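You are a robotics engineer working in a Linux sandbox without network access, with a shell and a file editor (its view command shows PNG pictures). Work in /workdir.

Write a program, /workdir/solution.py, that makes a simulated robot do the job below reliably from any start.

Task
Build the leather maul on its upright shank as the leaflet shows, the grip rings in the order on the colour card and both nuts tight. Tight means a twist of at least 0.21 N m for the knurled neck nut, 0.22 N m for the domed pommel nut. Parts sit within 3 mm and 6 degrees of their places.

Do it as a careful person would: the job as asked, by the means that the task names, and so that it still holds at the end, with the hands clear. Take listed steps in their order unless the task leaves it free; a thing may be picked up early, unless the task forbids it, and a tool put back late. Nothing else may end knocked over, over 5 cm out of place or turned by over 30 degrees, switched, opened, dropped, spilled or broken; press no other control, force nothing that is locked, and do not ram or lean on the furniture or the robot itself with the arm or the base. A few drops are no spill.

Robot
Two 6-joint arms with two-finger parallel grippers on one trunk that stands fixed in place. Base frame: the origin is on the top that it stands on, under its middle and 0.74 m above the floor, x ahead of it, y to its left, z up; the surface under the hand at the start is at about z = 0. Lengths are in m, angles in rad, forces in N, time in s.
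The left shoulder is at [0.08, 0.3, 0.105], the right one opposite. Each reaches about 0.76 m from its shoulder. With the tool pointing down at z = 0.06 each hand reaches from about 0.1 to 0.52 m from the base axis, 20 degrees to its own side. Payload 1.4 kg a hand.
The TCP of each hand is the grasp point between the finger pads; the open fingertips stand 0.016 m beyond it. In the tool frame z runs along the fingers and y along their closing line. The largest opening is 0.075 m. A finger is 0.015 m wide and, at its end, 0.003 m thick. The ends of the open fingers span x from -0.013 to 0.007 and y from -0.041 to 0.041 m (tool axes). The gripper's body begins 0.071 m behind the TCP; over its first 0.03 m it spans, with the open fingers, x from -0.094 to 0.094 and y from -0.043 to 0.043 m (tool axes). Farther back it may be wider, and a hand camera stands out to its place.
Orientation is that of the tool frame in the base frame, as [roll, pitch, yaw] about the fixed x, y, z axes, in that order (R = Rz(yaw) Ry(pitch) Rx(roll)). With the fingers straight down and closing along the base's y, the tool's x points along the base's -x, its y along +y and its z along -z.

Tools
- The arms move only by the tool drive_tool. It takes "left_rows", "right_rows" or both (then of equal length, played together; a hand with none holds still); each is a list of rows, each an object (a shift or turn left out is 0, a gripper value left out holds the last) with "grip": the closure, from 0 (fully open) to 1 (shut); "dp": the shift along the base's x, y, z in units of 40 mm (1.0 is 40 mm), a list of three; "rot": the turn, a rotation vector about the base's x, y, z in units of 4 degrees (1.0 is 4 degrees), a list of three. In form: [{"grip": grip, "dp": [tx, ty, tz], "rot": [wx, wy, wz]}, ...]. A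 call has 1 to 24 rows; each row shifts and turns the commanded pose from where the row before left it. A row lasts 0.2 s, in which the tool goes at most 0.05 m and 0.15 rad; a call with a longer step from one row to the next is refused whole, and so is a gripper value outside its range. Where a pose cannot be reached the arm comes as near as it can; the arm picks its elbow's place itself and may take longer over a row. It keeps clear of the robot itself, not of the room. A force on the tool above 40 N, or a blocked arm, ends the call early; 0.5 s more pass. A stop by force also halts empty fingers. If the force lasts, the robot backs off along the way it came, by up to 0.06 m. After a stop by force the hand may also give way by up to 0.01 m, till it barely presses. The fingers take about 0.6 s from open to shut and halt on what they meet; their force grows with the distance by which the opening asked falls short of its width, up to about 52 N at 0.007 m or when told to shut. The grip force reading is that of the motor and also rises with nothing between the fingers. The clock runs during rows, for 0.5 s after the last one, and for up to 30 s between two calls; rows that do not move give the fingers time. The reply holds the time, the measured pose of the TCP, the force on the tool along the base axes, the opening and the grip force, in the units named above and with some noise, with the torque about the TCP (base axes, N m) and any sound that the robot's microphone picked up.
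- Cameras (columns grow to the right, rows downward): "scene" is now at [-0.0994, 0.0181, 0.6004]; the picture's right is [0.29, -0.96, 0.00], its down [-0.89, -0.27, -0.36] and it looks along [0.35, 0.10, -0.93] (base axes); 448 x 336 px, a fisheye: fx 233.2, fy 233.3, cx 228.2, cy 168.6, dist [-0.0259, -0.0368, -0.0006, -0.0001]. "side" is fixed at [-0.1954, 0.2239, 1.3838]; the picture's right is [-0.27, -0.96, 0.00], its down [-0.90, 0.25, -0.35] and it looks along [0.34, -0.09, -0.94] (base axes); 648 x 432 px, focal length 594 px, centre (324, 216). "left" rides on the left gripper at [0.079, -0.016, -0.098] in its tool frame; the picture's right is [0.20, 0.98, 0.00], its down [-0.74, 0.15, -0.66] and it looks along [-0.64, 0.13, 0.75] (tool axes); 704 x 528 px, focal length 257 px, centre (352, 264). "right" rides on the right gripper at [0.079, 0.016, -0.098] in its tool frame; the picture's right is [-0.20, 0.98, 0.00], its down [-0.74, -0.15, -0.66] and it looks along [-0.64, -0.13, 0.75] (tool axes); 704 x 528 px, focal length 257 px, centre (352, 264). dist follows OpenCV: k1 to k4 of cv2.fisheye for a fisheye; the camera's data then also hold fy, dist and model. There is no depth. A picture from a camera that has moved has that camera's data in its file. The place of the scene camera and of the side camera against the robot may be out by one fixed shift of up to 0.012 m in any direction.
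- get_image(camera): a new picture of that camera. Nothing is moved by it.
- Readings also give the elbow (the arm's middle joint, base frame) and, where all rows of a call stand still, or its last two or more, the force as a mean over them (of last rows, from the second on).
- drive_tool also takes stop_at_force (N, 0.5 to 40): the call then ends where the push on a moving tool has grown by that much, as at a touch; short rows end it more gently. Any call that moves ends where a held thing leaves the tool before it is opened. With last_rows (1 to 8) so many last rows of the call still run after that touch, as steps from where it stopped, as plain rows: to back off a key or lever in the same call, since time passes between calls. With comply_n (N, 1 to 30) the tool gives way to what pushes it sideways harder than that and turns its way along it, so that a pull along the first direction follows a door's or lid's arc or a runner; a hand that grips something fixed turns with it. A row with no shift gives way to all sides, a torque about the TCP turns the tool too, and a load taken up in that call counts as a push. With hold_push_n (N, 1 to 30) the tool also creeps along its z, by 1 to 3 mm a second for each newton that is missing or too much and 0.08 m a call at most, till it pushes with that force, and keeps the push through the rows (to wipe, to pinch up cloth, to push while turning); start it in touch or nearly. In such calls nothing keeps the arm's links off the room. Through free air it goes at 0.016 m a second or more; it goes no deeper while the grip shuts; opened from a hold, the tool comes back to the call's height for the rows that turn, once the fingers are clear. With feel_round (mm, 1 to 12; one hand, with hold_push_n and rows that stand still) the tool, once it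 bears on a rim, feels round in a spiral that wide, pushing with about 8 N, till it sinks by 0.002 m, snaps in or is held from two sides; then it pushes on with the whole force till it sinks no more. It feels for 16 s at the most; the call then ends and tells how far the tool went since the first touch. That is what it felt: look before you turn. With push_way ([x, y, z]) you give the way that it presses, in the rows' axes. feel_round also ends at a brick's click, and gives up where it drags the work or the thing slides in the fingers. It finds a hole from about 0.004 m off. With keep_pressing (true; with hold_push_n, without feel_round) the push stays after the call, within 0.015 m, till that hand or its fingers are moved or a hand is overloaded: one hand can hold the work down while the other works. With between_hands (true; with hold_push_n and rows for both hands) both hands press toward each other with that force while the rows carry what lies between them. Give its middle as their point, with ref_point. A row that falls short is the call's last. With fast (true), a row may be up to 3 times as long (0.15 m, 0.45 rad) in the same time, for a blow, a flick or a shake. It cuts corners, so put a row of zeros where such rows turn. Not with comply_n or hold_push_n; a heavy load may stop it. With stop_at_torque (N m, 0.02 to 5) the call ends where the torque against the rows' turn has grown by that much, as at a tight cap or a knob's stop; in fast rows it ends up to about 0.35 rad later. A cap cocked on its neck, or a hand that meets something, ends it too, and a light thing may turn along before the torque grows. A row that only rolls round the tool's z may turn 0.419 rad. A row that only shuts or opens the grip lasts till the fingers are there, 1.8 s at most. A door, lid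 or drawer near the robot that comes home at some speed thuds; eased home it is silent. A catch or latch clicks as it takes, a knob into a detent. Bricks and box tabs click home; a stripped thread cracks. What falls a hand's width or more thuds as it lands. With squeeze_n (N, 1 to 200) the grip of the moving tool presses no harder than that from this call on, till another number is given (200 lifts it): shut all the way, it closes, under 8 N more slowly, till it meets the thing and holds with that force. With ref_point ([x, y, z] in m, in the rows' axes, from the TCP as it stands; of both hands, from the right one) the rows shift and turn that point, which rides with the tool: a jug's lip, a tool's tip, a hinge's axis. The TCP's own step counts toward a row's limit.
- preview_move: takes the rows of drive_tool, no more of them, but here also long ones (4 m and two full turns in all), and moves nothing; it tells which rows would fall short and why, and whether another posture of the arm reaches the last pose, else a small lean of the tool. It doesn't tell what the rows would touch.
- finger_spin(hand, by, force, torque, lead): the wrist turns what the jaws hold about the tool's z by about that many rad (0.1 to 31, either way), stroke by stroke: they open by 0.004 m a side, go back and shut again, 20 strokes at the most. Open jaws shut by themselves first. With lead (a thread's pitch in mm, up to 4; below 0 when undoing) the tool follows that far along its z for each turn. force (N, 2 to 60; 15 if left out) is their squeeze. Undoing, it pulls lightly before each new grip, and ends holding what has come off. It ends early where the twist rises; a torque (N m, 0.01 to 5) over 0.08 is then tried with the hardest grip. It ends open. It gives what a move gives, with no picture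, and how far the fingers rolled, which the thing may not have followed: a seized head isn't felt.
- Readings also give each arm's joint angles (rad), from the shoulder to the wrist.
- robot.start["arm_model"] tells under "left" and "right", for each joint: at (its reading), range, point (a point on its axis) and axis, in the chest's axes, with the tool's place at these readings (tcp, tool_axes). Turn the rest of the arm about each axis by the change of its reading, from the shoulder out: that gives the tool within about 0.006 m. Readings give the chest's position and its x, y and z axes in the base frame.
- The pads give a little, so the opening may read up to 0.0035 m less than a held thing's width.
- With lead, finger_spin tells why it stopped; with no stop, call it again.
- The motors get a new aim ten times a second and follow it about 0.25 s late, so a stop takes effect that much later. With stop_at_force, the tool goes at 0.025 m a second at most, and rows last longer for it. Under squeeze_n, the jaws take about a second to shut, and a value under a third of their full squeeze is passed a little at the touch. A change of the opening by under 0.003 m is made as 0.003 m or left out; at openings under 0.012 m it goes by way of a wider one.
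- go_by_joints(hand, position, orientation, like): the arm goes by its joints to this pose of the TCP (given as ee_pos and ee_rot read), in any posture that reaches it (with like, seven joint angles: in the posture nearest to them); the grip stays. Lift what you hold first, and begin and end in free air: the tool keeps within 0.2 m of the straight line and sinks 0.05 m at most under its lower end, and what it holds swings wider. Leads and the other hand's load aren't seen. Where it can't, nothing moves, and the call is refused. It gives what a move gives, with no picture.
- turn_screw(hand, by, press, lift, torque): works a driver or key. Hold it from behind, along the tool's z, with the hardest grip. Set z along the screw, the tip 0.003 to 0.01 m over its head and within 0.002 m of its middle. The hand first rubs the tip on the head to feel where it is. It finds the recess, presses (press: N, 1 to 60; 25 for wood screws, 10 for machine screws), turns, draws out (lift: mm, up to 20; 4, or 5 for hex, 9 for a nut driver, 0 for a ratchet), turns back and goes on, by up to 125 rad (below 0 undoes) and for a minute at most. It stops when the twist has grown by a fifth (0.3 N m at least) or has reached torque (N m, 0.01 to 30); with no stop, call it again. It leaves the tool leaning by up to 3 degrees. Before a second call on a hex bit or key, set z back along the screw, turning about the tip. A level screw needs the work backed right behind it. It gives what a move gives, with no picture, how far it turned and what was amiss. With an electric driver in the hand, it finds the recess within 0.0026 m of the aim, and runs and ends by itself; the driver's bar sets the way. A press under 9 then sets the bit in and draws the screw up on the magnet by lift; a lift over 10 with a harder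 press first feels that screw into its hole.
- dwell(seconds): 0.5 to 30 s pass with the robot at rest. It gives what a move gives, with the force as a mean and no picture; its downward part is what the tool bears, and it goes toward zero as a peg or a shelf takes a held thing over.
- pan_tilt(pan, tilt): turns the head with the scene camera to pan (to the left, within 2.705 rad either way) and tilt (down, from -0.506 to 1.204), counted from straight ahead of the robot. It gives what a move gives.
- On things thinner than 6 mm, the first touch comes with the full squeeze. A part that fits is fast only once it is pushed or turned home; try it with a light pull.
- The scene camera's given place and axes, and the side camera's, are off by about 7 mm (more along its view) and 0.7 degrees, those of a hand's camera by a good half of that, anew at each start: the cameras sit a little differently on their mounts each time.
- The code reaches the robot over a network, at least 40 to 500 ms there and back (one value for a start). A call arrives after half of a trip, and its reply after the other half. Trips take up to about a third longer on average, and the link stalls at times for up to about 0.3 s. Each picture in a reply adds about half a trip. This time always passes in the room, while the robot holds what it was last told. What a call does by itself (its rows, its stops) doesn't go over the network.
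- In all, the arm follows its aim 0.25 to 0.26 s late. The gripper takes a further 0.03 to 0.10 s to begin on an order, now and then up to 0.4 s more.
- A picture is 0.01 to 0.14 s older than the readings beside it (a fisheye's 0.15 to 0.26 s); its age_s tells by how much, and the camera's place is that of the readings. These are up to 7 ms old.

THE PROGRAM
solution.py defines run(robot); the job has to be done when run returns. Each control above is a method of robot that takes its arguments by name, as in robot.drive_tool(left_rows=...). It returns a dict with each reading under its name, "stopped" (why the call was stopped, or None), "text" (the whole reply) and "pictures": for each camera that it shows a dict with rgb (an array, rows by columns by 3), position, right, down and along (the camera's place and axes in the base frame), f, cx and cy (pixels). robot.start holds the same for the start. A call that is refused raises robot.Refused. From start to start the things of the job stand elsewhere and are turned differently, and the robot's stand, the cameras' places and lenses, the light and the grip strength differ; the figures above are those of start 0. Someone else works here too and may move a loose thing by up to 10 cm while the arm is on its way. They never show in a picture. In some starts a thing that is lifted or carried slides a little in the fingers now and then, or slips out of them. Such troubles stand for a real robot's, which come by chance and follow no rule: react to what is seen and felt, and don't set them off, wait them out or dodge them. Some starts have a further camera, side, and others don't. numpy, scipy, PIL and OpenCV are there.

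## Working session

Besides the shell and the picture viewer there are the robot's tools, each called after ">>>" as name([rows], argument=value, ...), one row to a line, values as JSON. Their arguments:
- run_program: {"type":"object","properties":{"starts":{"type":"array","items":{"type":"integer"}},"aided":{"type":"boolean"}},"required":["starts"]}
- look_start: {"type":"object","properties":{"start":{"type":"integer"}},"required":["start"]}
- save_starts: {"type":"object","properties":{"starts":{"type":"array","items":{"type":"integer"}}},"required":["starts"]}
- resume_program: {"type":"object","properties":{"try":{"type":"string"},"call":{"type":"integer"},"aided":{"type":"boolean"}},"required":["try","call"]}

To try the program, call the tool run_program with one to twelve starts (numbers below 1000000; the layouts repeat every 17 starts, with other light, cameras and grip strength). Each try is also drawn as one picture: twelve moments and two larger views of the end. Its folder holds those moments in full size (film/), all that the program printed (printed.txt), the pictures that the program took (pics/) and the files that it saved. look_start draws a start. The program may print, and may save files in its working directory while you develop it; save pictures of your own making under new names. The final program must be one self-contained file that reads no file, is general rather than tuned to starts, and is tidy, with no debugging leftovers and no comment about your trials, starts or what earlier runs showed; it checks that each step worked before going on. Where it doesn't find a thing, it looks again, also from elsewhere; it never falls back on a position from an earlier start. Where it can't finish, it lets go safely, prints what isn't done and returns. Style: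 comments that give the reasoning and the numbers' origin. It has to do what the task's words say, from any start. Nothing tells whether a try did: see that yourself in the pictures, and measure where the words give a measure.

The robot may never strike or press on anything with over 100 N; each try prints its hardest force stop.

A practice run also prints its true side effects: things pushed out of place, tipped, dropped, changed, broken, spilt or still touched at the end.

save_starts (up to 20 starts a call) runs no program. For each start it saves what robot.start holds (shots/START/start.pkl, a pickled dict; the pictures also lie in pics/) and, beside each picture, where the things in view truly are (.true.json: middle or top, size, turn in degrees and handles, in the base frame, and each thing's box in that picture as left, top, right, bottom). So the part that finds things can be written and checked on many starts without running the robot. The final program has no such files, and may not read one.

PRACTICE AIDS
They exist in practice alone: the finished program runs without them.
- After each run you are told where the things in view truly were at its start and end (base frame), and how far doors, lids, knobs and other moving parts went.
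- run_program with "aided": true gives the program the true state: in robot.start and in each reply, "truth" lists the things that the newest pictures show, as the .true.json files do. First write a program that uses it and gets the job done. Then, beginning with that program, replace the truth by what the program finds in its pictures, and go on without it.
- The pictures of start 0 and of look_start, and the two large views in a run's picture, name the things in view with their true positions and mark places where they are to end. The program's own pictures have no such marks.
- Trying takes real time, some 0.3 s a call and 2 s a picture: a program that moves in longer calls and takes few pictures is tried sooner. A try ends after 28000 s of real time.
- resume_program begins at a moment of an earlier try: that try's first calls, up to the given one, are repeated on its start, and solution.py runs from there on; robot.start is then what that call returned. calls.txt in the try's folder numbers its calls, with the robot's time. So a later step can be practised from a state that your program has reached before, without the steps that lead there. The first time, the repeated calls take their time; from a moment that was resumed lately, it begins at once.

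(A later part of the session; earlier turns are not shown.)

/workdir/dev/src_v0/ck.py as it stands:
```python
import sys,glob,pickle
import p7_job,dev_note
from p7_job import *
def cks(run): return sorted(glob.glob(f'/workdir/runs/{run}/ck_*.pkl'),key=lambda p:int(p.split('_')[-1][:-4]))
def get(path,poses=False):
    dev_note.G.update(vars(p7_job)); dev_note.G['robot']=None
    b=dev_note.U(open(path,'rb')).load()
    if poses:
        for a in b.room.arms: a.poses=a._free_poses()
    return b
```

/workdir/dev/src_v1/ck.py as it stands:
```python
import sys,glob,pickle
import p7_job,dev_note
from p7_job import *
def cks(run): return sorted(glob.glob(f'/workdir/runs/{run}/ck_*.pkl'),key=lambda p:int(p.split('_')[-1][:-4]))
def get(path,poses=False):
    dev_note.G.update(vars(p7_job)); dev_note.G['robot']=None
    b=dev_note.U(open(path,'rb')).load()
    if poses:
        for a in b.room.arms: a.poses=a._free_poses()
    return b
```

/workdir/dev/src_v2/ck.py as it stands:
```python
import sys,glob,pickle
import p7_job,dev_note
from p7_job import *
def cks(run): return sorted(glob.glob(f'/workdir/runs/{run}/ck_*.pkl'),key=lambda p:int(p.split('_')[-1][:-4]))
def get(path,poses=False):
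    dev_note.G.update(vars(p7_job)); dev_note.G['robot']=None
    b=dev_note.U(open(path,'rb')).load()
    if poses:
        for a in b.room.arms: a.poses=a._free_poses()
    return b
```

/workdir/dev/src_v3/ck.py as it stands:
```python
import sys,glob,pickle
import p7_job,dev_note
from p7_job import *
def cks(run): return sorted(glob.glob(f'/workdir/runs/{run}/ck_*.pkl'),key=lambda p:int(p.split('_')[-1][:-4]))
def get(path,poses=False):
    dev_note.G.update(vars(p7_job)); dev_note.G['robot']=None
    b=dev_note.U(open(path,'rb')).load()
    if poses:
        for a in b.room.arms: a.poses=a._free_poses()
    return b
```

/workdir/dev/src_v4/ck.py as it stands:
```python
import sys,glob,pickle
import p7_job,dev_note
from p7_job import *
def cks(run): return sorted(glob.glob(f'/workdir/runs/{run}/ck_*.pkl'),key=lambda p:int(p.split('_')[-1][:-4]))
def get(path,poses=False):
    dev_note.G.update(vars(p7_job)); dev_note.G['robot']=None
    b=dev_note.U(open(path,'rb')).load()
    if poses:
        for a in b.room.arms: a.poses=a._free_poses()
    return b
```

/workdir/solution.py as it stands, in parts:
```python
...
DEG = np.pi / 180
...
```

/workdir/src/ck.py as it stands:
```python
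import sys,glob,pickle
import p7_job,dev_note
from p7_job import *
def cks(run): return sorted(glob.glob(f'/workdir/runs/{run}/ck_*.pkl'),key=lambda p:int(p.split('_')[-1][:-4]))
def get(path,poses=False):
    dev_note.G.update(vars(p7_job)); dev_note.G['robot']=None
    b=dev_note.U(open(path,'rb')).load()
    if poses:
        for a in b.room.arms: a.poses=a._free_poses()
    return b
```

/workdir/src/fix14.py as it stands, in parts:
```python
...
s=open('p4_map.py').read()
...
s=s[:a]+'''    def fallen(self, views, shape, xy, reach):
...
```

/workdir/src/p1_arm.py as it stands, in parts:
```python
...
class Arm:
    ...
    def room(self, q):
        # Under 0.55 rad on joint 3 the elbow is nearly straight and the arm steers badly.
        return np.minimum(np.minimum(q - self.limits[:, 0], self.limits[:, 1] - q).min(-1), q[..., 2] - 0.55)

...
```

```bash
cd /workdir/src; cat p4_map.py
```

```text
from p3_see import *  # build


# ---------------------------------------------------------------------------- the map

class Sighting:
    """One part in one hand picture. `ray` (camera axes) points at its bore, or where none
    shows at its middle; `level` is that point's share of the part's height."""

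    def __init__(self, view, shape, centre, fit):
        top, bore = view.bore(centre + UP * shape.middle)
        if not bore and shape is not HEAD:
            as_pommel, pommel_fit = view.fit(POMMEL, view.p + (centre - view.p) * POMMEL.radius / shape.radius)
            if pommel_fit > fit:
                shape, centre, fit = POMMEL, as_pommel, pommel_fit
        self.arm, self.q, self.shape, self.fit = view.arm, view.q, shape, fit
        self.level = 1 if bore else 0.5
        self.ray = unit(((top if bore else centre) - view.p) @ view.R)
        self.angles = np.array([shape.radius, bore]) / norm(centre - view.p)
        self.colour = view.colour_of(shape, centre)
        self.locate(shape)

    def locate(self, shape):
        """Place, range, radius and bore that follow if such a part stands on the table."""
        eye, axes = self.arm.camera(self.q)
        ray = axes @ self.ray
        self.range = (eye[2] - shape.height * self.level) / max(-ray[2], 0.1)
        self.xy = (eye + ray * self.range)[:2]
        self.radius, self.bore = self.angles * norm(at_height(self.xy, shape.middle) - eye)


class Thing:
    """A loose part on the table. Its place is expected within `doubt` of `anchor`."""

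    def __init__(self, xy, shape, doubt):
        self.xy, self.shape = xy, shape
        self.anchor, self.doubt = xy, doubt
        self.sightings = []
        self.known = False                # whether its colour, too, has told its shape

    def typical(self, feature):
        """Median of a feature over the five nearest sightings."""
        return np.median([feature(s) for s in sorted(self.sightings, key=lambda s: s.range)[:5]], 0)

    def unlike(self, shape):
        """Squared misfit of the measured sizes to a shape. The outline is good to 1.5 mm and
        the bore to 0.6 mm; in a dark part the bore does not always show."""
        bores = [s.bore for s in self.sightings if s.bore]
        holed = len(bores) / len(self.sightings)
        cost = min(((self.typical(lambda s: s.radius) - shape.radius) / 0.0015) ** 2, 4 if shape is NECK_NUT else 25)
        cost += 20 * abs(self.typical(lambda s: s.shape is HEAD) - (shape is HEAD))
        if not shape.bore:
            return cost + 12 * holed
        return cost + (min(((np.median(bores) - shape.bore) / 0.0006) ** 2, 9) if bores else 0) + 4 * (1 - holed)


# Colours as tones less that of white paper.
BRASS = np.array([0.47, 0.22, -0.69])
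STEEL = np.zeros(3)


def unlike_colour(colour, shape, wanted):
    """Squared misfit of a part's colour, in units of the scatter from one view to the next."""
    if wanted is None:
        return 0
    if shape is NECK_NUT:
        # Steel has no colour, and is never as dark as black leather.
        return (norm(chroma(colour)) / 0.07) ** 2 + (min(colour.mean() + 0.4, 0) / 0.3) ** 2
    hue, strength = unit(chroma(wanted)), norm(chroma(wanted))
    seen = colour @ hue
    cost = (norm(chroma(colour) - seen * hue) / (0.035 + 0.02 * strength)) ** 2
    if shape is RING:
        # Leather shows 13 % more colour than its print on the card. Its brightness is taken
        # against the table, whose tone is 0.4 below the paper's.
        cost += ((seen - 1.13 * strength) / (0.05 + 0.1 * strength)) ** 2
        return cost + (((colour - wanted).mean() - 0.4) / 0.35) ** 2
    glare = np.clip(colour.mean(), 0, 0.8)
    return cost + ((seen - (1 - 0.8 * glare) * strength) / (0.12 + 0.15 * glare)) ** 2


# A fine net over the table, at a height that lies inside any part, flat or on edge.
NET = at_height(grid(0.004 * np.arange(-25, 165), 0.004 * np.arange(-175, 175)), 0.007).reshape(190, 350, 3)


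class Map(Room):
    """The room as the cameras find it. The parts on the table serve as landmarks, from which
    the true kinematics of both arms are estimated along with the parts' places."""

    def __init__(self, start):
        super().__init__(start)
        self.landmarks = []               # the things, and those that have since left their place
        self.swatches = {camera: [] for camera in (None, *self.arms)}
        self.white = self.colours = None  # the card's paper, and the colour of each part in ORDER
        self.looks = {arm: 0 for arm in self.arms}
        self.fingers = {arm: [] for arm in self.arms}      # corners in tool axes, and rays to them

    def view(self, picture, arm=None):
        return View(picture, arm, self.swatches[arm])

    def add(self, thing):
        self.things.append(thing)
        self.landmarks.append(thing)

    def outlines(self, view):
        """Shape, centre, fit and score of the round things in a picture that stand on free table."""
        found = []
        for score, size, start in view.round_things():
            if score < 0.45 or self.box_distance(at_height(start, 0)) < 0.006:
                continue
            if any(norm(start - place) < shape.radius + 0.7 * size.radius for shape, place in found):
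                continue
            fits = []
            for shape in [HEAD] if size is HEAD else [RING, WIDE_WASHER]:
                centre, fit = view.fit(shape, start)
                # The fit takes the range from the size; for a true part that agrees with the table's.
                size_error = abs(np.log(norm(centre - view.p) / norm(start - view.p)))
                if fit > 0.35 and size_error < 0.25 and view.shows(view.outline(shape.points + centre)[1], 0).all():
                    fits.append((fit - 2 * size_error, shape, centre, fit))
            if fits:
                _, shape, centre, fit = max(fits, key=lambda item: item[0])
                found.append((shape, start))
                yield shape, centre, fit, score

    def add_overview(self, view):
        """The head's camera is too coarse to tell parts apart, but shows where to look."""
        for shape, centre, fit, _ in self.outlines(view):
            place = view.p + (centre - view.p) * (view.p[2] - shape.middle) / (view.p[2] - centre[2])
            if fit > 0.5 and self.distance(place[None])[0] > 0.02:
                self.add(Thing(place[:2], shape, 0.04))

    def add_fingers(self, view):
        rays = [(view.arm.finger(side)[0], view.finger_ray(side)) for side in (1, -1)]
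        if all(ray is not None for _, ray in rays):
            self.fingers[view.arm] = rays
            self.adjust()

    def bare(self, view):
        """How much each point of the NET shows as table; -1 where the view does not tell."""
        framed, rays = view.arm.frames(view.q, NET.reshape(-1, 3))
        return np.where((framed & (norm(rays) < 0.5)).reshape(NET.shape[:2]), view.value(view.table, NET), -1)

    def stray(self, bares, shape):
        """Where something of this size and not on the map lies, or None: a spot that none of two or more
        views shows as table, with table or known things all round it. Fallen parts score 0.7, blemishes 0.4."""
        bare, space = np.max(bares, 0).clip(0), self.distance(NET)
        covered = (1 - bare) * (np.sum(np.array(bares) >= 0, 0) > 1) * (space > 0.004)
        circle = abs(norm(NET[:41, :41] - NET[20, 20]) - shape.bulk - 0.008) < 0.004
        explained = np.maximum(bare, 0.8 * (space < 0.004))
        around = cv2.filter2D(explained, -1, circle / circle.sum(), borderType=cv2.BORDER_CONSTANT)
        score = cv2.GaussianBlur(covered, (0, 0), shape.radius / 0.012) * around ** 2 * (space > 0.008)
        note('stray', score.max(), NET.reshape(-1, 3)[score.argmax(), :2])  # dev
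        return NET.reshape(-1, 3)[score.argmax(), :2] if score.max() > 0.5 else None

    def fallen(self, views, shape, xy, reach):
        """How well a part within reach of xy fits the views (0 to 1), its centre and its axis. It may lie
        flat, on top of another, lean on something or stand on edge. A thing known at xy may be this part."""
        skip = next((t for t in self.things if norm(t.xy - xy) < 0.02), None)
        # A part that does not show whole in two of the views may have this one lying on it.
        covered = [t.xy for t in self.things
                   if sum(np.array_equal(s.q, view.q) for s in t.sightings for view in views) < 2]
        posts = self.posts(skip)
        posts[[any(np.array_equal(post[:2], place) for place in covered) for post in posts], 2] = 0.004
        poses = [(np.eye(3), 0), (np.eye(3), RING.height)]
        for tilt, span, step in (25, 360, 45), (90, 180 if shape.bore else 360, 15):
            poses += [(R, 0) for R in turn(2, self.plate.yaw + np.arange(0, span, step) * DEG) @ turn(1, tilt * DEG)]

        def fits(middle, step, count, slack):
            spots = at_height(middle[:2] + step * grid(*[np.arange(-count, count + 1)] * 2), 0)
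            free = np.minimum(cylinder_distance(spots, posts), self.box_distance(spots, self.plate)) > 0.5 * shape.radius
            at_plate, on_plate = (self.plate.distance(spots) <= limit for limit in (shape.radius, 0))
            shown = np.array([view.arm.frames(view.q, spots)[0] for view in views])
            shown &= [self.distance(sight_lines(view.p, spots + 0.01 * UP, 0.03), skip).min(0) > 0 for view in views]
            # It takes three views to be sure. A part on the plate scores 0.5 or more, its bare corners up to 0.32.
            weights = shown / np.maximum(shown.sum(0), 3) * free * (1 - 0.45 * at_plate)
            shifts = at_height(spots - spots[0], PLATE[2] * on_plate)
            for R, raised in poses:
                points = shape.points @ R.T
                centre = at_height(spots[0], raised - points[:, 2].min())
                # The steel nut's side mirrors the table, so only its top stands out.
                points = points[shape.points[:, 2] > 0] if shape is NECK_NUT and R[2, 2] > 0.5 else points
                scores = (weights * [view.stands_out(centre + points, shifts, slack) for view in views]).sum(0)
                yield from ((scores[k], centre + shifts[k], R[:, 2]) for k in np.argsort(-scores)[:40])

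        likely = []
        for _, centre, _ in sorted(fits(xy, 0.0025, round(reach / 0.0025), 0.0035), key=lambda fit: -fit[0]):
            if len(likely) < 5 and all(norm(centre[:2] - other[:2]) > 0.02 for other in likely):
                likely.append(centre)
        return max((fit for centre in likely for fit in fits(centre, 0.001, 4, 0.0007)), key=lambda fit: fit[0])

    def missing(self, first):
        """The shapes from `first` on in ORDER for which no thing is known."""
        return [shape for shape, thing in zip(ORDER[first:], self.assign(first)) if not thing]

    def read_card(self, view):
        """Take the rings' colours from the card; False if its stripes do not all show cleanly."""
        near = np.r_[self.card.xy, self.card.yaw] + grid(*[np.linspace(-1, 1, 21)] * 2, [-0.04, 0, 0.04]) * [0.02, 0.02, 1]
        pose = best_pose([view], stripes_template(0.003), near)[0]
        nearer = pose + grid(*[np.linspace(-1, 1, 7)] * 3) * [0.002, 0.002, 0.03]
        pose, score = best_pose([view], stripes_template(0.0015), nearer)
        card = Sign(pose[:2], pose[2], CARD_SIZE)
        across = STRIPE_MIDDLE + np.linspace(-0.024, 0.024, 13)
        stripes = sample(view.tone, view.project(card.face(across, STRIPES[:, None])))
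        paper = np.median(sample(view.tone, view.project(card.face(0.05, STRIPES))), 0)
        colours = np.median(stripes, 1)
        uneven = np.percentile(contrast(stripes, colours[:, None]), 80, axis=1).max()
        note('card', score, uneven, colours - paper)  # dev
        if score < 0.5 or uneven > 0.15:
            return False
        self.white = chroma(paper) - view.table_colour
        self.colours = [None, BRASS, STEEL, *(colours - paper), BRASS, BRASS]
        return True

    def assign(self, first):
        """The thing for each place in ORDER from `first` on; None where none fits."""
        things = [t for t in self.things if t.sightings]
        costs = np.full((len(ORDER) - first, len(things) + len(ORDER)), 25.0)
        for j, thing in enumerate(things):
            colour = thing.typical(lambda s: s.colour) - self.white
            costs[:, j] = [thing.unlike(shape) + unlike_colour(colour, shape, wanted)
                           for shape, wanted in zip(ORDER[first:], self.colours[first:])]
        chosen = [things[j] if j < len(things) else None for j in linear_sum_assignment(costs)[1]]
        self.costs = costs[linear_sum_assignment(costs)]  # dev
        for shape, thing in zip(ORDER[first:], chosen):
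            if thing:
                thing.shape, thing.known = shape, True
        return chosen

    def choices(self, index):
        """The things that may take this place: its own, and those for later rings of its colour."""
        def alike(k):
            return ORDER[k] is ORDER[index] is RING and contrast(self.colours[k], self.colours[index]) < 0.3

        return [thing for k, thing in enumerate(self.assign(index), index) if thing and (k == index or alike(k))]

    def match(self, view, sightings):
        """The thing that each sighting shows, or None. Until an arm is calibrated its camera is
        turned by an unknown few degrees, so the turn that explains the most is taken."""
        things = [None] * len(sightings)
        if not sightings or not self.things:
            return things
        doubt = max(5 * 0.6 ** self.looks[view.arm], 0.4) * DEG
        turns = grid(*[np.linspace(-2, 2, 15)] * 3)
        rays = np.array([s.ray for s in sightings]) @ np.swapaxes(rot(turns * doubt) @ view.R, 1, 2)
        rises = np.array([[t.shape.height * s.level for t in self.things] for s in sightings])
        toward = at_height(np.array([[t.xy for t in self.things]] * len(sightings)), rises) - view.p
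        vague = np.array([0.002 if t.sightings else 0.008 for t in self.things])
        miss = norm(rays[:, :, None] - unit(toward)) / np.hypot(0.35 * doubt, vague / norm(toward))
        best = miss[np.argmax(np.exp(-0.5 * miss.min(2) ** 2).sum(1) - 0.15 * (turns ** 2).sum(1))]
        for i, j in zip(*linear_sum_assignment(np.minimum(best, 2.5))):
            if best[i, j] < 2.5:
                things[i] = self.things[j]
        return things

    def add_look(self, view):
        """Take in a hand's picture; returns the things seen in it."""
        outlines = list(self.outlines(view))
        sightings = [Sighting(view, *outline[:3]) for outline in outlines]
        things = self.match(view, sightings)
        for sighting, thing in zip(sightings, things):
            if thing:
                thing.sightings.append(sighting)
        self.looks[view.arm] += sum(map(bool, things)) >= 3
        self.adjust()
        view.p, view.R = view.arm.camera(view.q)
        seen = []
        for sighting, thing, (*_, score) in zip(sightings, things, outlines):
            if not thing or sighting not in thing.sightings:
                thing = self.discover(sighting) if score > 0.55 else None
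            if thing:
                seen.append(thing)
        return seen

    def discover(self, sighting):
        sighting.locate(sighting.shape)
        thing = Thing(sighting.xy, sighting.shape, 0.1)
        thing.sightings.append(sighting)
        if min(map(thing.unlike, ORDER)) > 6 or not sighting.bore and sighting.fit < 0.55:
            return None
        # Two parts cannot share a place: the one that was here has been moved, or was misplaced.
        self.things = [t for t in self.things if norm(t.xy - thing.xy) > 0.025]
        self.add(thing)
        return thing

    def adjust(self):
        """Least squares over all sightings for the arms' errors and the landmarks' places."""
        count = len(Arm.SPREAD)
        x = np.concatenate([arm.errors for arm in self.arms] + [t.xy for t in self.landmarks])
        prior = np.concatenate([Arm.USUAL] * 2 + [t.anchor for t in self.landmarks])
        stiffness = np.concatenate([Arm.SPREAD] * 2 + [[t.doubt] * 2 for t in self.landmarks]) ** -2.0
        terms = [self._terms(arm, k * count) for k, arm in enumerate(self.arms)]
        for _ in range(8):
            normal, pull = np.diag(stiffness), stiffness * (prior - x)
            for term in terms:
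                miss, slopes, weight = term(x)
                normal += (slopes.T * weight) @ slopes
                pull -= (slopes.T * weight) @ miss
            step = np.linalg.solve(normal, pull)
            x += step
            if abs(step).max() < 1e-5:
                break
        for k, arm in enumerate(self.arms):
            arm.errors = x[k * count:(k + 1) * count]
        for thing, xy in zip(self.landmarks, x[2 * count:].reshape(-1, 2)):
            thing.xy = xy
            for sighting in thing.sightings:
                sighting.locate(thing.shape)
            # A sighting that stays far off shows another part, or this one after a move.
            thing.sightings = [s for s in thing.sightings if norm(s.xy - xy) < 0.003 + 0.015 * s.range]
            if thing.sightings and not thing.known:
                thing.shape = min(ORDER, key=lambda shape: thing.unlike(shape) - (shape is RING))

    def _terms(self, arm, first):
        """A function that gives this arm's residuals, their slopes and their weights."""
        count = len(Arm.SPREAD)
        pairs = [(i, s) for i, t in enumerate(self.landmarks) for s in t.sightings if s.arm is arm]
        index = np.array([i for i, _ in pairs], int)
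        q = np.array([s.q for _, s in pairs]).reshape(-1, 6)
        heights = np.array([self.landmarks[i].shape.height * s.level for i, s in pairs])
        rays = np.array([s.ray for _, s in pairs] + [ray for _, ray in self.fingers[arm]]).reshape(-1, 3)
        corners = np.array([corner for corner, _ in self.fingers[arm]]).reshape(-1, 3)
        # A bore is found to 0.4 px, which is 0.0015 rad; an outline or a finger to twice that.
        noise = np.array([0.0015 / s.level for _, s in pairs] + [0.003] * len(corners))

        def misses(errors, xy):
            eye, axes = arm.camera(q, errors)
            to_parts = np.einsum("nj,njk->nk", at_height(xy, heights) - eye, axes)
            to_fingers = (corners - arm.eye - errors[14:17]) @ rot(errors[17:20]) @ arm.eye_axes
            return (unit(np.vstack([to_parts, to_fingers])) - rays) / noise[:, None]

        def term(x):
            errors, xy = x[first:first + count], x[2 * count:].reshape(-1, 2)[index]
            miss = misses(errors, xy)
            slopes = np.zeros(miss.shape + x.shape)
            for i, step in enumerate(1e-6 * np.eye(count)):
                slopes[..., first + i] = (misses(errors + step, xy) - miss) / 1e-6
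            for i, step in enumerate(1e-6 * np.eye(2)):
                slopes[np.arange(len(q)), :, 2 * count + 2 * index + i] = (misses(errors, xy + step) - miss)[:len(q)] / 1e-6
            # Sightings far outside the rest count less.
            weight = 1 / (1 + (norm(miss) / max(2, 2 * np.median([0, *norm(miss)]))) ** 2)
            weight[len(q):] = 1
            return miss.ravel(), slopes.reshape(-1, len(x)), np.repeat(weight, 3)

        return term
```

```bash
cd /workdir/src; grep -n "def finger_ray" -A45 p3_see.py; for s in 231 233 238 232 234; do echo == $s; grep -E "^\S*\s*fingers|errors|adjust" ../runs/055_start$s/notes.txt | head -5 | cut -c1-300; done; cat t54.py
```

```text
146:    def finger_ray(self, side):
147-        """Direction (camera axes) in which the first corner of a finger is seen, or None."""
148-        p, R = self.arm.tool(self.q)
149-        corners = p + self.arm.finger(side) @ R.T
150-        _, uv, normals = self.outline(corners, 80)
151-        tip = self.project(corners[0])
152-        uv, normals = (each[norm(uv - tip) < 24] for each in (uv, normals))
153-        shifts = grid(*[np.arange(-26.0, 27)] * 2)
154-        inner, outer = (sample(self.tone, shifts[:, None] + uv + k * normals) for k in (-2, 2))
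155-        # The finger is even in tone, and darker than nearly all that lies behind it.
156-        score = (np.tanh(contrast(inner, outer) / 0.15) * np.sign((outer - inner).mean(-1))).mean(1)
157-        score -= np.tanh(inner.mean(-1).std(1))
158-        shift = shifts[np.argmax(score)]
159-        for reach in (3, 2):
160-            shift = shift + np.linalg.lstsq(normals, self.edges(uv + shift, normals, reach)[0].clip(-1.5, 1.5))[0]
161-        return unit(np.r_[(tip + shift - self.centre) / self.f, 1]) if score.max() > 0.75 else None
162-
163-    def round_things(self):
164-        """Centres of places where the outline of a part has a different tone inside and an even
165-        table all round outside, best first."""
166-        pixel, corner = 0.002, np.array([-0.15, -0.85])
167-        table = at_height(corner + np.stack(np.meshgrid(np.arange(520), np.arange(850)), -1) * pixel, 0)
168-        from_above = sample(np.dstack([self.tone, self.table]), self.project(table))
169-        from_above = cv2.GaussianBlur(from_above, (0, 0), 1)
170-        places = table[::2, :440:2]
171-        rays = places - self.p
172-        # Flatter than 22 degrees a part is too few pixels deep to be placed well.
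173-        usable = self.shows(self.project(places)) & (norm(rays) < self.p[2] / np.sin(22 * DEG))
174-        around = np.linspace(0, 2 * np.pi, 12, endpoint=False)
175-        outward = np.c_[np.cos(around), np.sin(around)][:, None]
176-        found = []
177-        for shape in (RING, WIDE_WASHER, HEAD):
178-            rim = rays[usable][:, :2] + shape.radius * outward
179-            # The outline is the top rim on the far side and the bottom rim on the near side.
180-            z = np.where((rim * outward).sum(-1) > 0, shape.height, 0)
181-            rim = self.p[:2] + rim * (self.p[2] / np.maximum(self.p[2] - z, 0.005))[..., None] - corner
182-            inner, outer = (sample(from_above, (rim + side * outward) / pixel) for side in (-0.005, 0.005))
183-            parted = np.tanh(contrast(inner[..., :3], outer[..., :3]) / 0.2) * np.sqrt(outer[..., 3])
184-            parted = np.maximum(parted, outer[..., 3] - inner[..., 3])
185-            uneven = np.tanh(contrast(outer[..., :3], np.roll(outer[..., :3], 1, 0)) / 0.3)
186-            score = np.zeros(usable.shape)
187-            score[usable] = (parted - 0.4 * uneven).mean(0)
188-            score = cv2.GaussianBlur(score, (0, 0), 0.6)
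189-            peaks = (score > 0.35) & (score == maximum_filter(score, 7))
190-            found += [(s, shape, at_height(place, shape.middle)) for s, place in zip(score[peaks], places[peaks])]
191-        return sorted(found, key=lambda item: -item[0])
== 231
== 233
== 238
== 232
== 234
from ck import *
import os
np.set_printoptions(precision=1,suppress=True,linewidth=200)
for run in sorted(os.listdir('../runs')):
    if run<'044' or not cks(run) or not os.path.exists(f'../runs/{run}/log.pkl'): continue
    b=get(cks(run)[0]); room=b.room
    log=pickle.load(open(f'/workdir/runs/{run}/log.pkl','rb'))
    T={}
    for n,kw,r in log[:70]:
        for t in r.get('truth') or []: T.setdefault(t['name'],t)
    f=lambda k:[t for n,t in T.items() if k in n][0]
    off=room.plate.xy-f('shank')['centre'][:2]
    s=f'{run} off {off*1e3}'
    for box,k in((room.leaflet,'leaflet'),(room.card,'card')):
        t=f(k); d=(box.xy-t['centre'][:2]-off)@turn(2,box.yaw)[:2,:2]
        s+=f' | {k} {d*1e3} yaw {(box.yaw/DEG-t["yaw"])%90-(90 if (box.yaw/DEG-t["yaw"])%90>45 else 0):.1f}'
    # any shifts
    mv={}
    for i,(n,kw,r) in enumerate(log):
        for t in r.get('truth') or []:
            if t['name'] in T and any(k in t['name'] for k in('leaflet','card')) and norm(np.array(t['centre'])-T[t['name']]['centre'])>0.0005: mv.setdefault(t['name'],i)
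    print(s,mv)
```

```bash
cd /workdir/src; export OMP_NUM_THREADS=1; head -30 ../runs/055_start238/notes.txt | cut -c1-220; cat > t62.py <<'E'
from ck import *
import os,sys
np.set_printoptions(precision=1,suppress=True,linewidth=220)
for run in sorted(os.listdir('../runs')):
    if not run.startswith(tuple(sys.argv[1:])) or not cks(run): continue
    b=get(cks(run)[0]); room=b.room
    for arm in room.arms:
        e=arm.errors
        n=sum(s.arm is arm for t in room.landmarks for s in t.sightings)
        print(run[4:],arm.hand[0],'fing',len(room.fingers[arm]),'n',n,'looks',room.looks[arm],'off',e[:6]/DEG,'sag',e[6:9]/DEG*10,'foot',e[9:12]*1e3,e[12:14]/DEG,'cam',e[14:17]*1e3,e[17:20]/DEG)
E
python3 t62.py 055 051 | cut -c1-220
```

```text
[14s #9] fixtures [(np.float64(0.87), array([0.28, 0.07]), 0), (np.float64(0.69), array([0.47, 0.37]), -12), (np.float64(0.78), array([ 0.53, -0.26]), -4)]
[20s #11] scan left 14
[23s #13] scan left 14
[28s #16] scan left 14
[42s #20] scan left 14
[52s #24] scan left 14
[57s #27] scan left 14
[65s #30] scan left 14
[77s #34] scan right 14
[83s #37] scan right 14
[87s #39] scan right 14
[91s #41] scan right 14
[94s #43] scan right 14
[101s #46] scan right 15
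[107s #49] scan right 15
[114s #51] refined [-6.67 -6.67] -0.637 [273.33  61.33]
[114s #51] refined [ 2. -6.] -3.438 [468. 362.]
[114s #51] refined [-14.  -8.] 2.728 [ 512. -264.]
[114s #51] fingers [2, 2]
[119s #53] card 0.855 0.061 [[-0.81 -1.23 -1.36] [-0.13 -0.35 -0.73] [-1.62 -0.46 -0.34] [-0.8  -1.22 -1.38] [-0.04 -0.94 -1.44] [-0.8  -1.23 -1.38] [-1.66 -0.47 -0.36] [-0.13 -0.36 -0.76] [-1.51 -1.49 -1.44]]
[119s #53] checkpoint 0
[119s #53] assigned [0. 2. 1. 2. 1. 1. 5. 5. 4. 1. 0. 5. 2. 2.]
[119s #53] plan 0 head [0.37 0.03] 0.963 right
[139s #64] take head right 60 55 off [ 0.64  0.12 -0.16] map [2.62 2.91]
[142s #66] gap 56.1
[142s #66] carry [2, 8, 5] 0.041
[152s #72]       rod clarity 0.182
[152s #72]    rod right 1.0 range 0.144
[152s #73]       rod clarity 0.335
[152s #73]    part [-0.25  1.5 ] 0.0 0.673
start219 l fing 2 n 43 looks 5 off [-0.  -0.2  0.1  2.5 -0.1  0.2] sag [0.7 0.7 2.6] foot [16.5 -3.9 -4. ] [-0.3 -0.8] cam [ 4.4 -0.2 -6.1] [ 0.1  0.1 -0.1]
start219 r fing 2 n 54 looks 7 off [ 0.1  0.4  0.5  1.   0.4 -5.3] sag [ 0.3  0.3 -0.1] foot [11.1  2.6 -3. ] [-0.  -1.2] cam [-2.1 -2.   1.3] [ 0.4  0.1 -0.1]
start220 l fing 2 n 41 looks 6 off [ 0.5 -0.1  0.1 -0.2  1.1  0.7] sag [ 0.8 -0.4 -0.9] foot [ 8.9 -0.5 -4.1] [ 0.2 -1.6] cam [ 1.3 -2.4  0.9] [-0.4 -0.1 -0.1]
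start220 r fing 2 n 38 looks 6 off [-0.5 -0.  -0.4 -3.9 -0.9  4.6] sag [0.7 0.9 0.9] foot [-5.  -1.6  2. ] [ 0.2 -0.8] cam [-2.5  3.6  1.6] [-0.  -0.2  0. ]
start221 l fing 2 n 33 looks 6 off [0.3 0.7 1.3 0.9 2.5 1.4] sag [0.3 0.7 2.6] foot [ 1.4 -3.2  2.8] [ 0.5 -1.6] cam [-0.4 -3.8 -4.2] [-0.3  0.6  0.2]
start221 r fing 0 n 46 looks 7 off [-0.5 -0.3  0.5  3.5  0.5 -0.9] sag [0.4 0.9 1.8] foot [ 0.3 -5.2 -4. ] [ 0.  -0.7] cam [ 0.2 -1.3 -6.1] [-0.2  0.2  0. ]
start222 l fing 2 n 47 looks 5 off [-0.2  0.1 -0.3  3.4 -0.3  2.3] sag [ 0.8 -0.   1.5] foot [16.2 -2.2 -6.4] [ 0.4 -1.3] cam [-1.1 -1.2  3.3] [0.1 0.4 0. ]
start222 r fing 2 n 50 looks 7 off [ 0.2  0.2 -0.1  1.5  0.5  2.6] sag [0.5 0.1 1.4] foot [11.1 -2.2 -4.3] [ 0.1 -0.8] cam [-1.1  0.5 -2.2] [0.2 0.4 0.1]
start223 l fing 2 n 38 looks 5 off [ 0.1 -0.3  0.   3.7  0.6  1.7] sag [ 0.5 -0.3  5.1] foot [-3.1  0.1 -4.3] [-0.  -0.3] cam [2.4 3.3 0.6] [0.5 0.  0.1]
start223 r fing 2 n 51 looks 7 off [-0.1  0.8  0.6  2.2 -1.  -0.7] sag [ 0.1  1.  -1.1] foot [-2.7 -1.3 -0.6] [ 0.1 -1.4] cam [ 5.2  1.2 -8.5] [ 0.5  0.1 -0. ]
start224 l fing 2 n 38 looks 5 off [0.2 0.2 0.6 3.8 1.1 0.4] sag [0.4 0.3 1.7] foot [23.8  2.6 -3.2] [-0.3 -0.8] cam [ 1.9 -1.9 -1.4] [-0.4  0.1  0.1]
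start224 r fing 2 n 46 looks 6 off [ 0.   0.4 -0.4 -3.6 -0.5  4.3] sag [0.3 0.5 0.5] foot [-7.3 -6.4 -0.5] [-0.1 -0.8] cam [-9.2  0.4  7.2] [0.3 0.  0.1]
start225 l fing 2 n 31 looks 6 off [-0.   0.2  0.6 -1.6  1.5 -2.9] sag [0.5 0.7 0.6] foot [-3.9  1.4  0.7] [-0.1 -1.2] cam [ 1.7 -2.8 -2.9] [-0.   0.2 -0.1]
start225 r fing 2 n 49 looks 7 off [-0.2 -0.6  0.9  2.4  0.9 -0.1] sag [ 0.7 -0.4  1. ] foot [ 5.3 -2.7 -0. ] [-0.5 -0.9] cam [ 3.2 -0.1 -4.6] [-0.1 -0.4  0. ]
start226 l fing 2 n 41 looks 6 off [ 0.5  0.   0.2 -0.8  0.6 -0. ] sag [0.3 0.8 2.1] foot [9.8 0.2 0.2] [ 0.2 -0.7] cam [-4.4  0.5  3.3] [-0.3 -0.3  0.2]
start226 r fing 2 n 47 looks 6 off [-0.4 -0.   0.6 -3.  -0.1 -3. ] sag [0.5 0.4 0.8] foot [1.7 1.7 2.6] [-0.1 -0.7] cam [-1.1 -2.8 -2.1] [0.2 0.1 0. ]
start227 l fing 2 n 41 looks 6 off [-0.5 -0.3  0.4  2.1 -2.5 -1.6] sag [0.6 0.5 1.8] foot [11.6 -3.  -2.2] [ 0.2 -0.8] cam [ 2.4  2.6 -7.5] [ 0.1  0.3 -0.2]
start227 r fing 2 n 39 looks 5 off [ 0.5  0.4 -0.2  1.5  0.7 -1.3] sag [0.4 0.8 1.7] foot [10.   1.1 -1.1] [ 0.  -0.5] cam [1.6 2.3 7.2] [ 0.5 -0.1  0. ]
start228 l fing 2 n 38 looks 5 off [ 0.7  0.4  0.6 -0.9  2.8 -0.6] sag [0.3 1.3 2. ] foot [1.2 3.2 2.4] [ 0.2 -0.9] cam [ 3.6 -0.7 -6.5] [-0.4 -0.  -0.3]
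start228 r fing 0 n 55 looks 7 off [-0.3 -1.4 -0.1 -3.4 -0.3 -0.1] sag [1.1 1.6 3.3] foot [-14.6   3.2   2.8] [ 0.1 -0.5] cam [1.5 2.4 4.8] [-0.   0.3 -0. ]
start229 l fing 2 n 51 looks 7 off [ 0.2 -0.6  0.4 -1.2  0.3  1.7] sag [ 1.   1.7 -1.3] foot [ 1.9 -4.4 -2.3] [ 0.1 -1.5] cam [-2.6 -0.5  1.9] [ 0.2 -0.2  0.1]
start229 r fing 2 n 27 looks 4 off [-0.3 -0.4  0.2 -0.5 -1.2 -0. ] sag [ 0.4 -0.2  0.5] foot [-1.  -0.4 -1.5] [ 0.2 -0.6] cam [ 1.3 -0.8 -1.2] [0.3 0.  0.1]
start230 l fing 2 n 42 looks 7 off [ 0.3  0.6 -0.9 -1.   0.7  5.1] sag [-0.1  0.6  1.1] foot [ 2.5  0.7 -3.2] [ 0.1 -0.7] cam [-1.  -1.6  5.8] [-0.   0.3  0.1]
start230 r fing 2 n 49 looks 6 off [-0.4  0.2 -0.6 -0.7 -2.7  0. ] sag [0.5 0.8 1.8] foot [ 7.9 -3.1 -0.8] [ 0.  -0.9] cam [-1.6  0.2 -0.5] [ 0.2  0.4 -0.1]
start231 l fing 2 n 41 looks 6 off [-0.1  0.  -0.7 -1.5 -1.1  2.1] sag [ 0.5 -0.2  2.2] foot [-1.  -1.6 -2.2] [ 0.4 -0.5] cam [-6.2 -3.5  5.1] [-0.2  0.1  0.2]
start231 r fing 2 n 58 looks 7 off [ 0.   0.9  0.2 -2.2 -1.5 -1.6] sag [0.3 0.1 0.8] foot [2.4 0.8 5.5] [ 0.  -1.2] cam [ 7.2 -4.5 -0.9] [ 0.1 -0.7 -2.1]
start232 l fing 2 n 36 looks 6 off [ 0.2 -0.   0.5 -2.3 -0.1  1.9] sag [0.6 1.  3.2] foot [-1.  -3.6  2.8] [ 0.1 -1.1] cam [3.6 1.6 5.6] [ 0.1  0.3 -0. ]
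start232 r fing 2 n 39 looks 6 off [-0.6 -0.2  0.2  0.6 -1.1  1.5] sag [1.  1.5 4.1] foot [ 8.9 -5.3  1.4] [-0.2 -0.9] cam [-7.2 -3.3  8.1] [0.1 0.1 0.1]
start233 l fing 2 n 43 looks 6 off [ 0.1 -0.1 -0.2 -1.  -0.3  2.3] sag [0.2 0.8 5.7] foot [-5.5 -0.1 -1.4] [ 0.2 -0.9] cam [-3.7  3.8  1.6] [-0.2  0.1 -0.1]
start233 r fing 2 n 39 looks 5 off [-0.2  0.1 -0.7  0.2 -1.1 -1.2] sag [0.6 1.3 3.6] foot [-0.7 -0.3  2.7] [-0.2 -1. ] cam [3.6 2.5 6.3] [ 0.3  0.6 -2.1]
start234 l fing 2 n 42 looks 7 off [ 0.2 -0.1  0.6  2.3 -0.4 -1.2] sag [ 1.1  0.7 -2.1] foot [ 3.4 -0.  -1.1] [ 0.1 -1. ] cam [-4.3  2.8  3.5] [ 0.2 -0.1 -0.3]
start234 r fing 2 n 41 looks 6 off [-0.1  0.5  0.5  1.1 -0.8 -0.3] sag [0.5 0.5 3.7] foot [ 2.1  2.1 -2.2] [-0.  -1.7] cam [ 7.2  0.2 -1.2] [-0.   0.1 -0. ]
start235 l fing 2 n 38 looks 5 off [-0.2  0.8 -0.3  3.9  1.5  1.3] sag [0.2 0.2 1.3] foot [13.1  0.5 -4.5] [ 0.3 -1.1] cam [ 1.4 -0.2 -0.3] [-0.2 -0.4  0.1]
start235 r fing 2 n 51 looks 7 off [ 0.3 -0.3  0.5 -0.9  0.8 -2.7] sag [0.7 0.7 2.9] foot [-3.8 -1.  -1.8] [ 0.  -1.2] cam [-1.4  2.7 -1.2] [0.6 0.4 0.1]
start236 l fing 2 n 42 looks 6 off [-0.4 -0.2 -0.4  2.9 -0.4 -0.1] sag [ 0.8  1.4 -0.6] foot [17.8 -5.5 -3. ] [-0.3 -0.6] cam [ 2.1 -4.7  0.1] [ 0.1 -0.2 -0.1]
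start236 r fing 2 n 40 looks 5 off [ 0.5  0.4  0.3  1.3  0.6 -4.8] sag [ 0.7  0.5 -0.8] foot [12.7  1.2 -2.2] [ 0.1 -1.3] cam [  3.4  -3.5 -13. ] [ 0. -0. -0.]
start237 l fing 2 n 41 looks 7 off [ 0.7 -0.2 -0.1 -0.9  1.3  0.7] sag [0.9 0.4 1.6] foot [ 7.5  1.5 -3.6] [ 0.3 -1.7] cam [-0.4  1.9 -7.4] [ 0.3 -0.1 -0.1]
start237 r fing 2 n 40 looks 7 off [-0.4 -0.8 -1.  -3.6 -0.5  4.4] sag [1.1 1.3 0.2] foot [-6.7 -0.6 -1.3] [-0.1 -0.6] cam [-3.2 -2.2 -1.7] [-0.1 -0.1 -0.1]
start238 l fing 2 n 35 looks 7 off [ 0.6  2.  -0.2  1.8  2.   1.5] sag [0.  0.4 6.1] foot [ 5.   3.1 -0.2] [ 0.  -1.6] cam [ 1.9 -2.   2. ] [-0.  -0.6  0.1]
start238 r fing 2 n 46 looks 6 off [-0.4  0.3 -0.5  1.7  0.9  1.8] sag [ 0.6  3.9 18.3] foot [ 4.3  1.4 10.7] [ 0.4 -0.5] cam [10.1 -4.9 -2.8] [-0.3  0.6 -3.1]
start239 l fing 2 n 49 looks 6 off [ 0.3 -0.4  0.8  2.8 -0.3  2.9] sag [ 0.8 -0.1 -0. ] foot [ 5.3 -3.5 -4.7] [ 0.5 -1.1] cam [-4.1  1.1  0.2] [ 0.6 -0.1  0.1]
start239 r fing 2 n 63 looks 7 off [-0.3 -0.3  0.8  0.9  0.4  2.4] sag [0.7 0.2 0.4] foot [-0.7  1.1 -1.5] [-0.3 -1.1] cam [ 1.8 -2.4 -0.2] [-0.2  0.2 -0. ]
start240 l fing 2 n 49 looks 7 off [ 0.2  0.6 -0.7  3.4  0.7  1.8] sag [0.4 1.  3.7] foot [-0.8  2.2 -2.7] [-0.1 -0.5] cam [-0.9  5.7  1.5] [-0.1  0.5 -0.1]
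start240 r fing 2 n 50 looks 6 off [-0.1  0.1 -0.1  2.4 -1.1 -1.1] sag [0.4 1.2 5.9] foot [-0.1  1.2 -3.6] [-0.3 -1.4] cam [ 3.2  2.2 -2.5] [ 0.3 -0.3 -0.2]
start241 l fing 2 n 37 looks 5 off [0.4 0.6 0.1 4.6 1.2 0.4] sag [ 0.2 -1.2 -2.3] foot [11.3  6.4 -5.7] [ 0.2 -0.7] cam [-2.4 -2.6 -0.7] [-0.1  0.2  0.1]
start241 r fing 2 n 47 looks 6 off [ 0.  -1.   0.4 -3.6 -0.7  3.8] sag [0.4 0.7 0.7] foot [-15.9  -1.8   0.5] [-0.5 -0.5] cam [3.5 0.5 0.9] [0.5 0.2 0.2]
start242 l fing 2 n 35 looks 5 off [ 0.4  0.3 -0.6 -0.1  1.4 -2.6] sag [0.1 0.1 2.6] foot [-0.4  6.  -4.4] [ 0.2 -1.2] cam [5.5 0.3 0. ] [-0.1  0.1  0. ]
start242 r fing 2 n 48 looks 7 off [-0.2 -0.3  0.   2.4  0.8 -0.5] sag [0.3 0.8 2.5] foot [ 9.9  3.3 -2. ] [-0.5 -0.6] cam [-12.   -0.7   7.8] [-0.1  0.2 -0.2]
```

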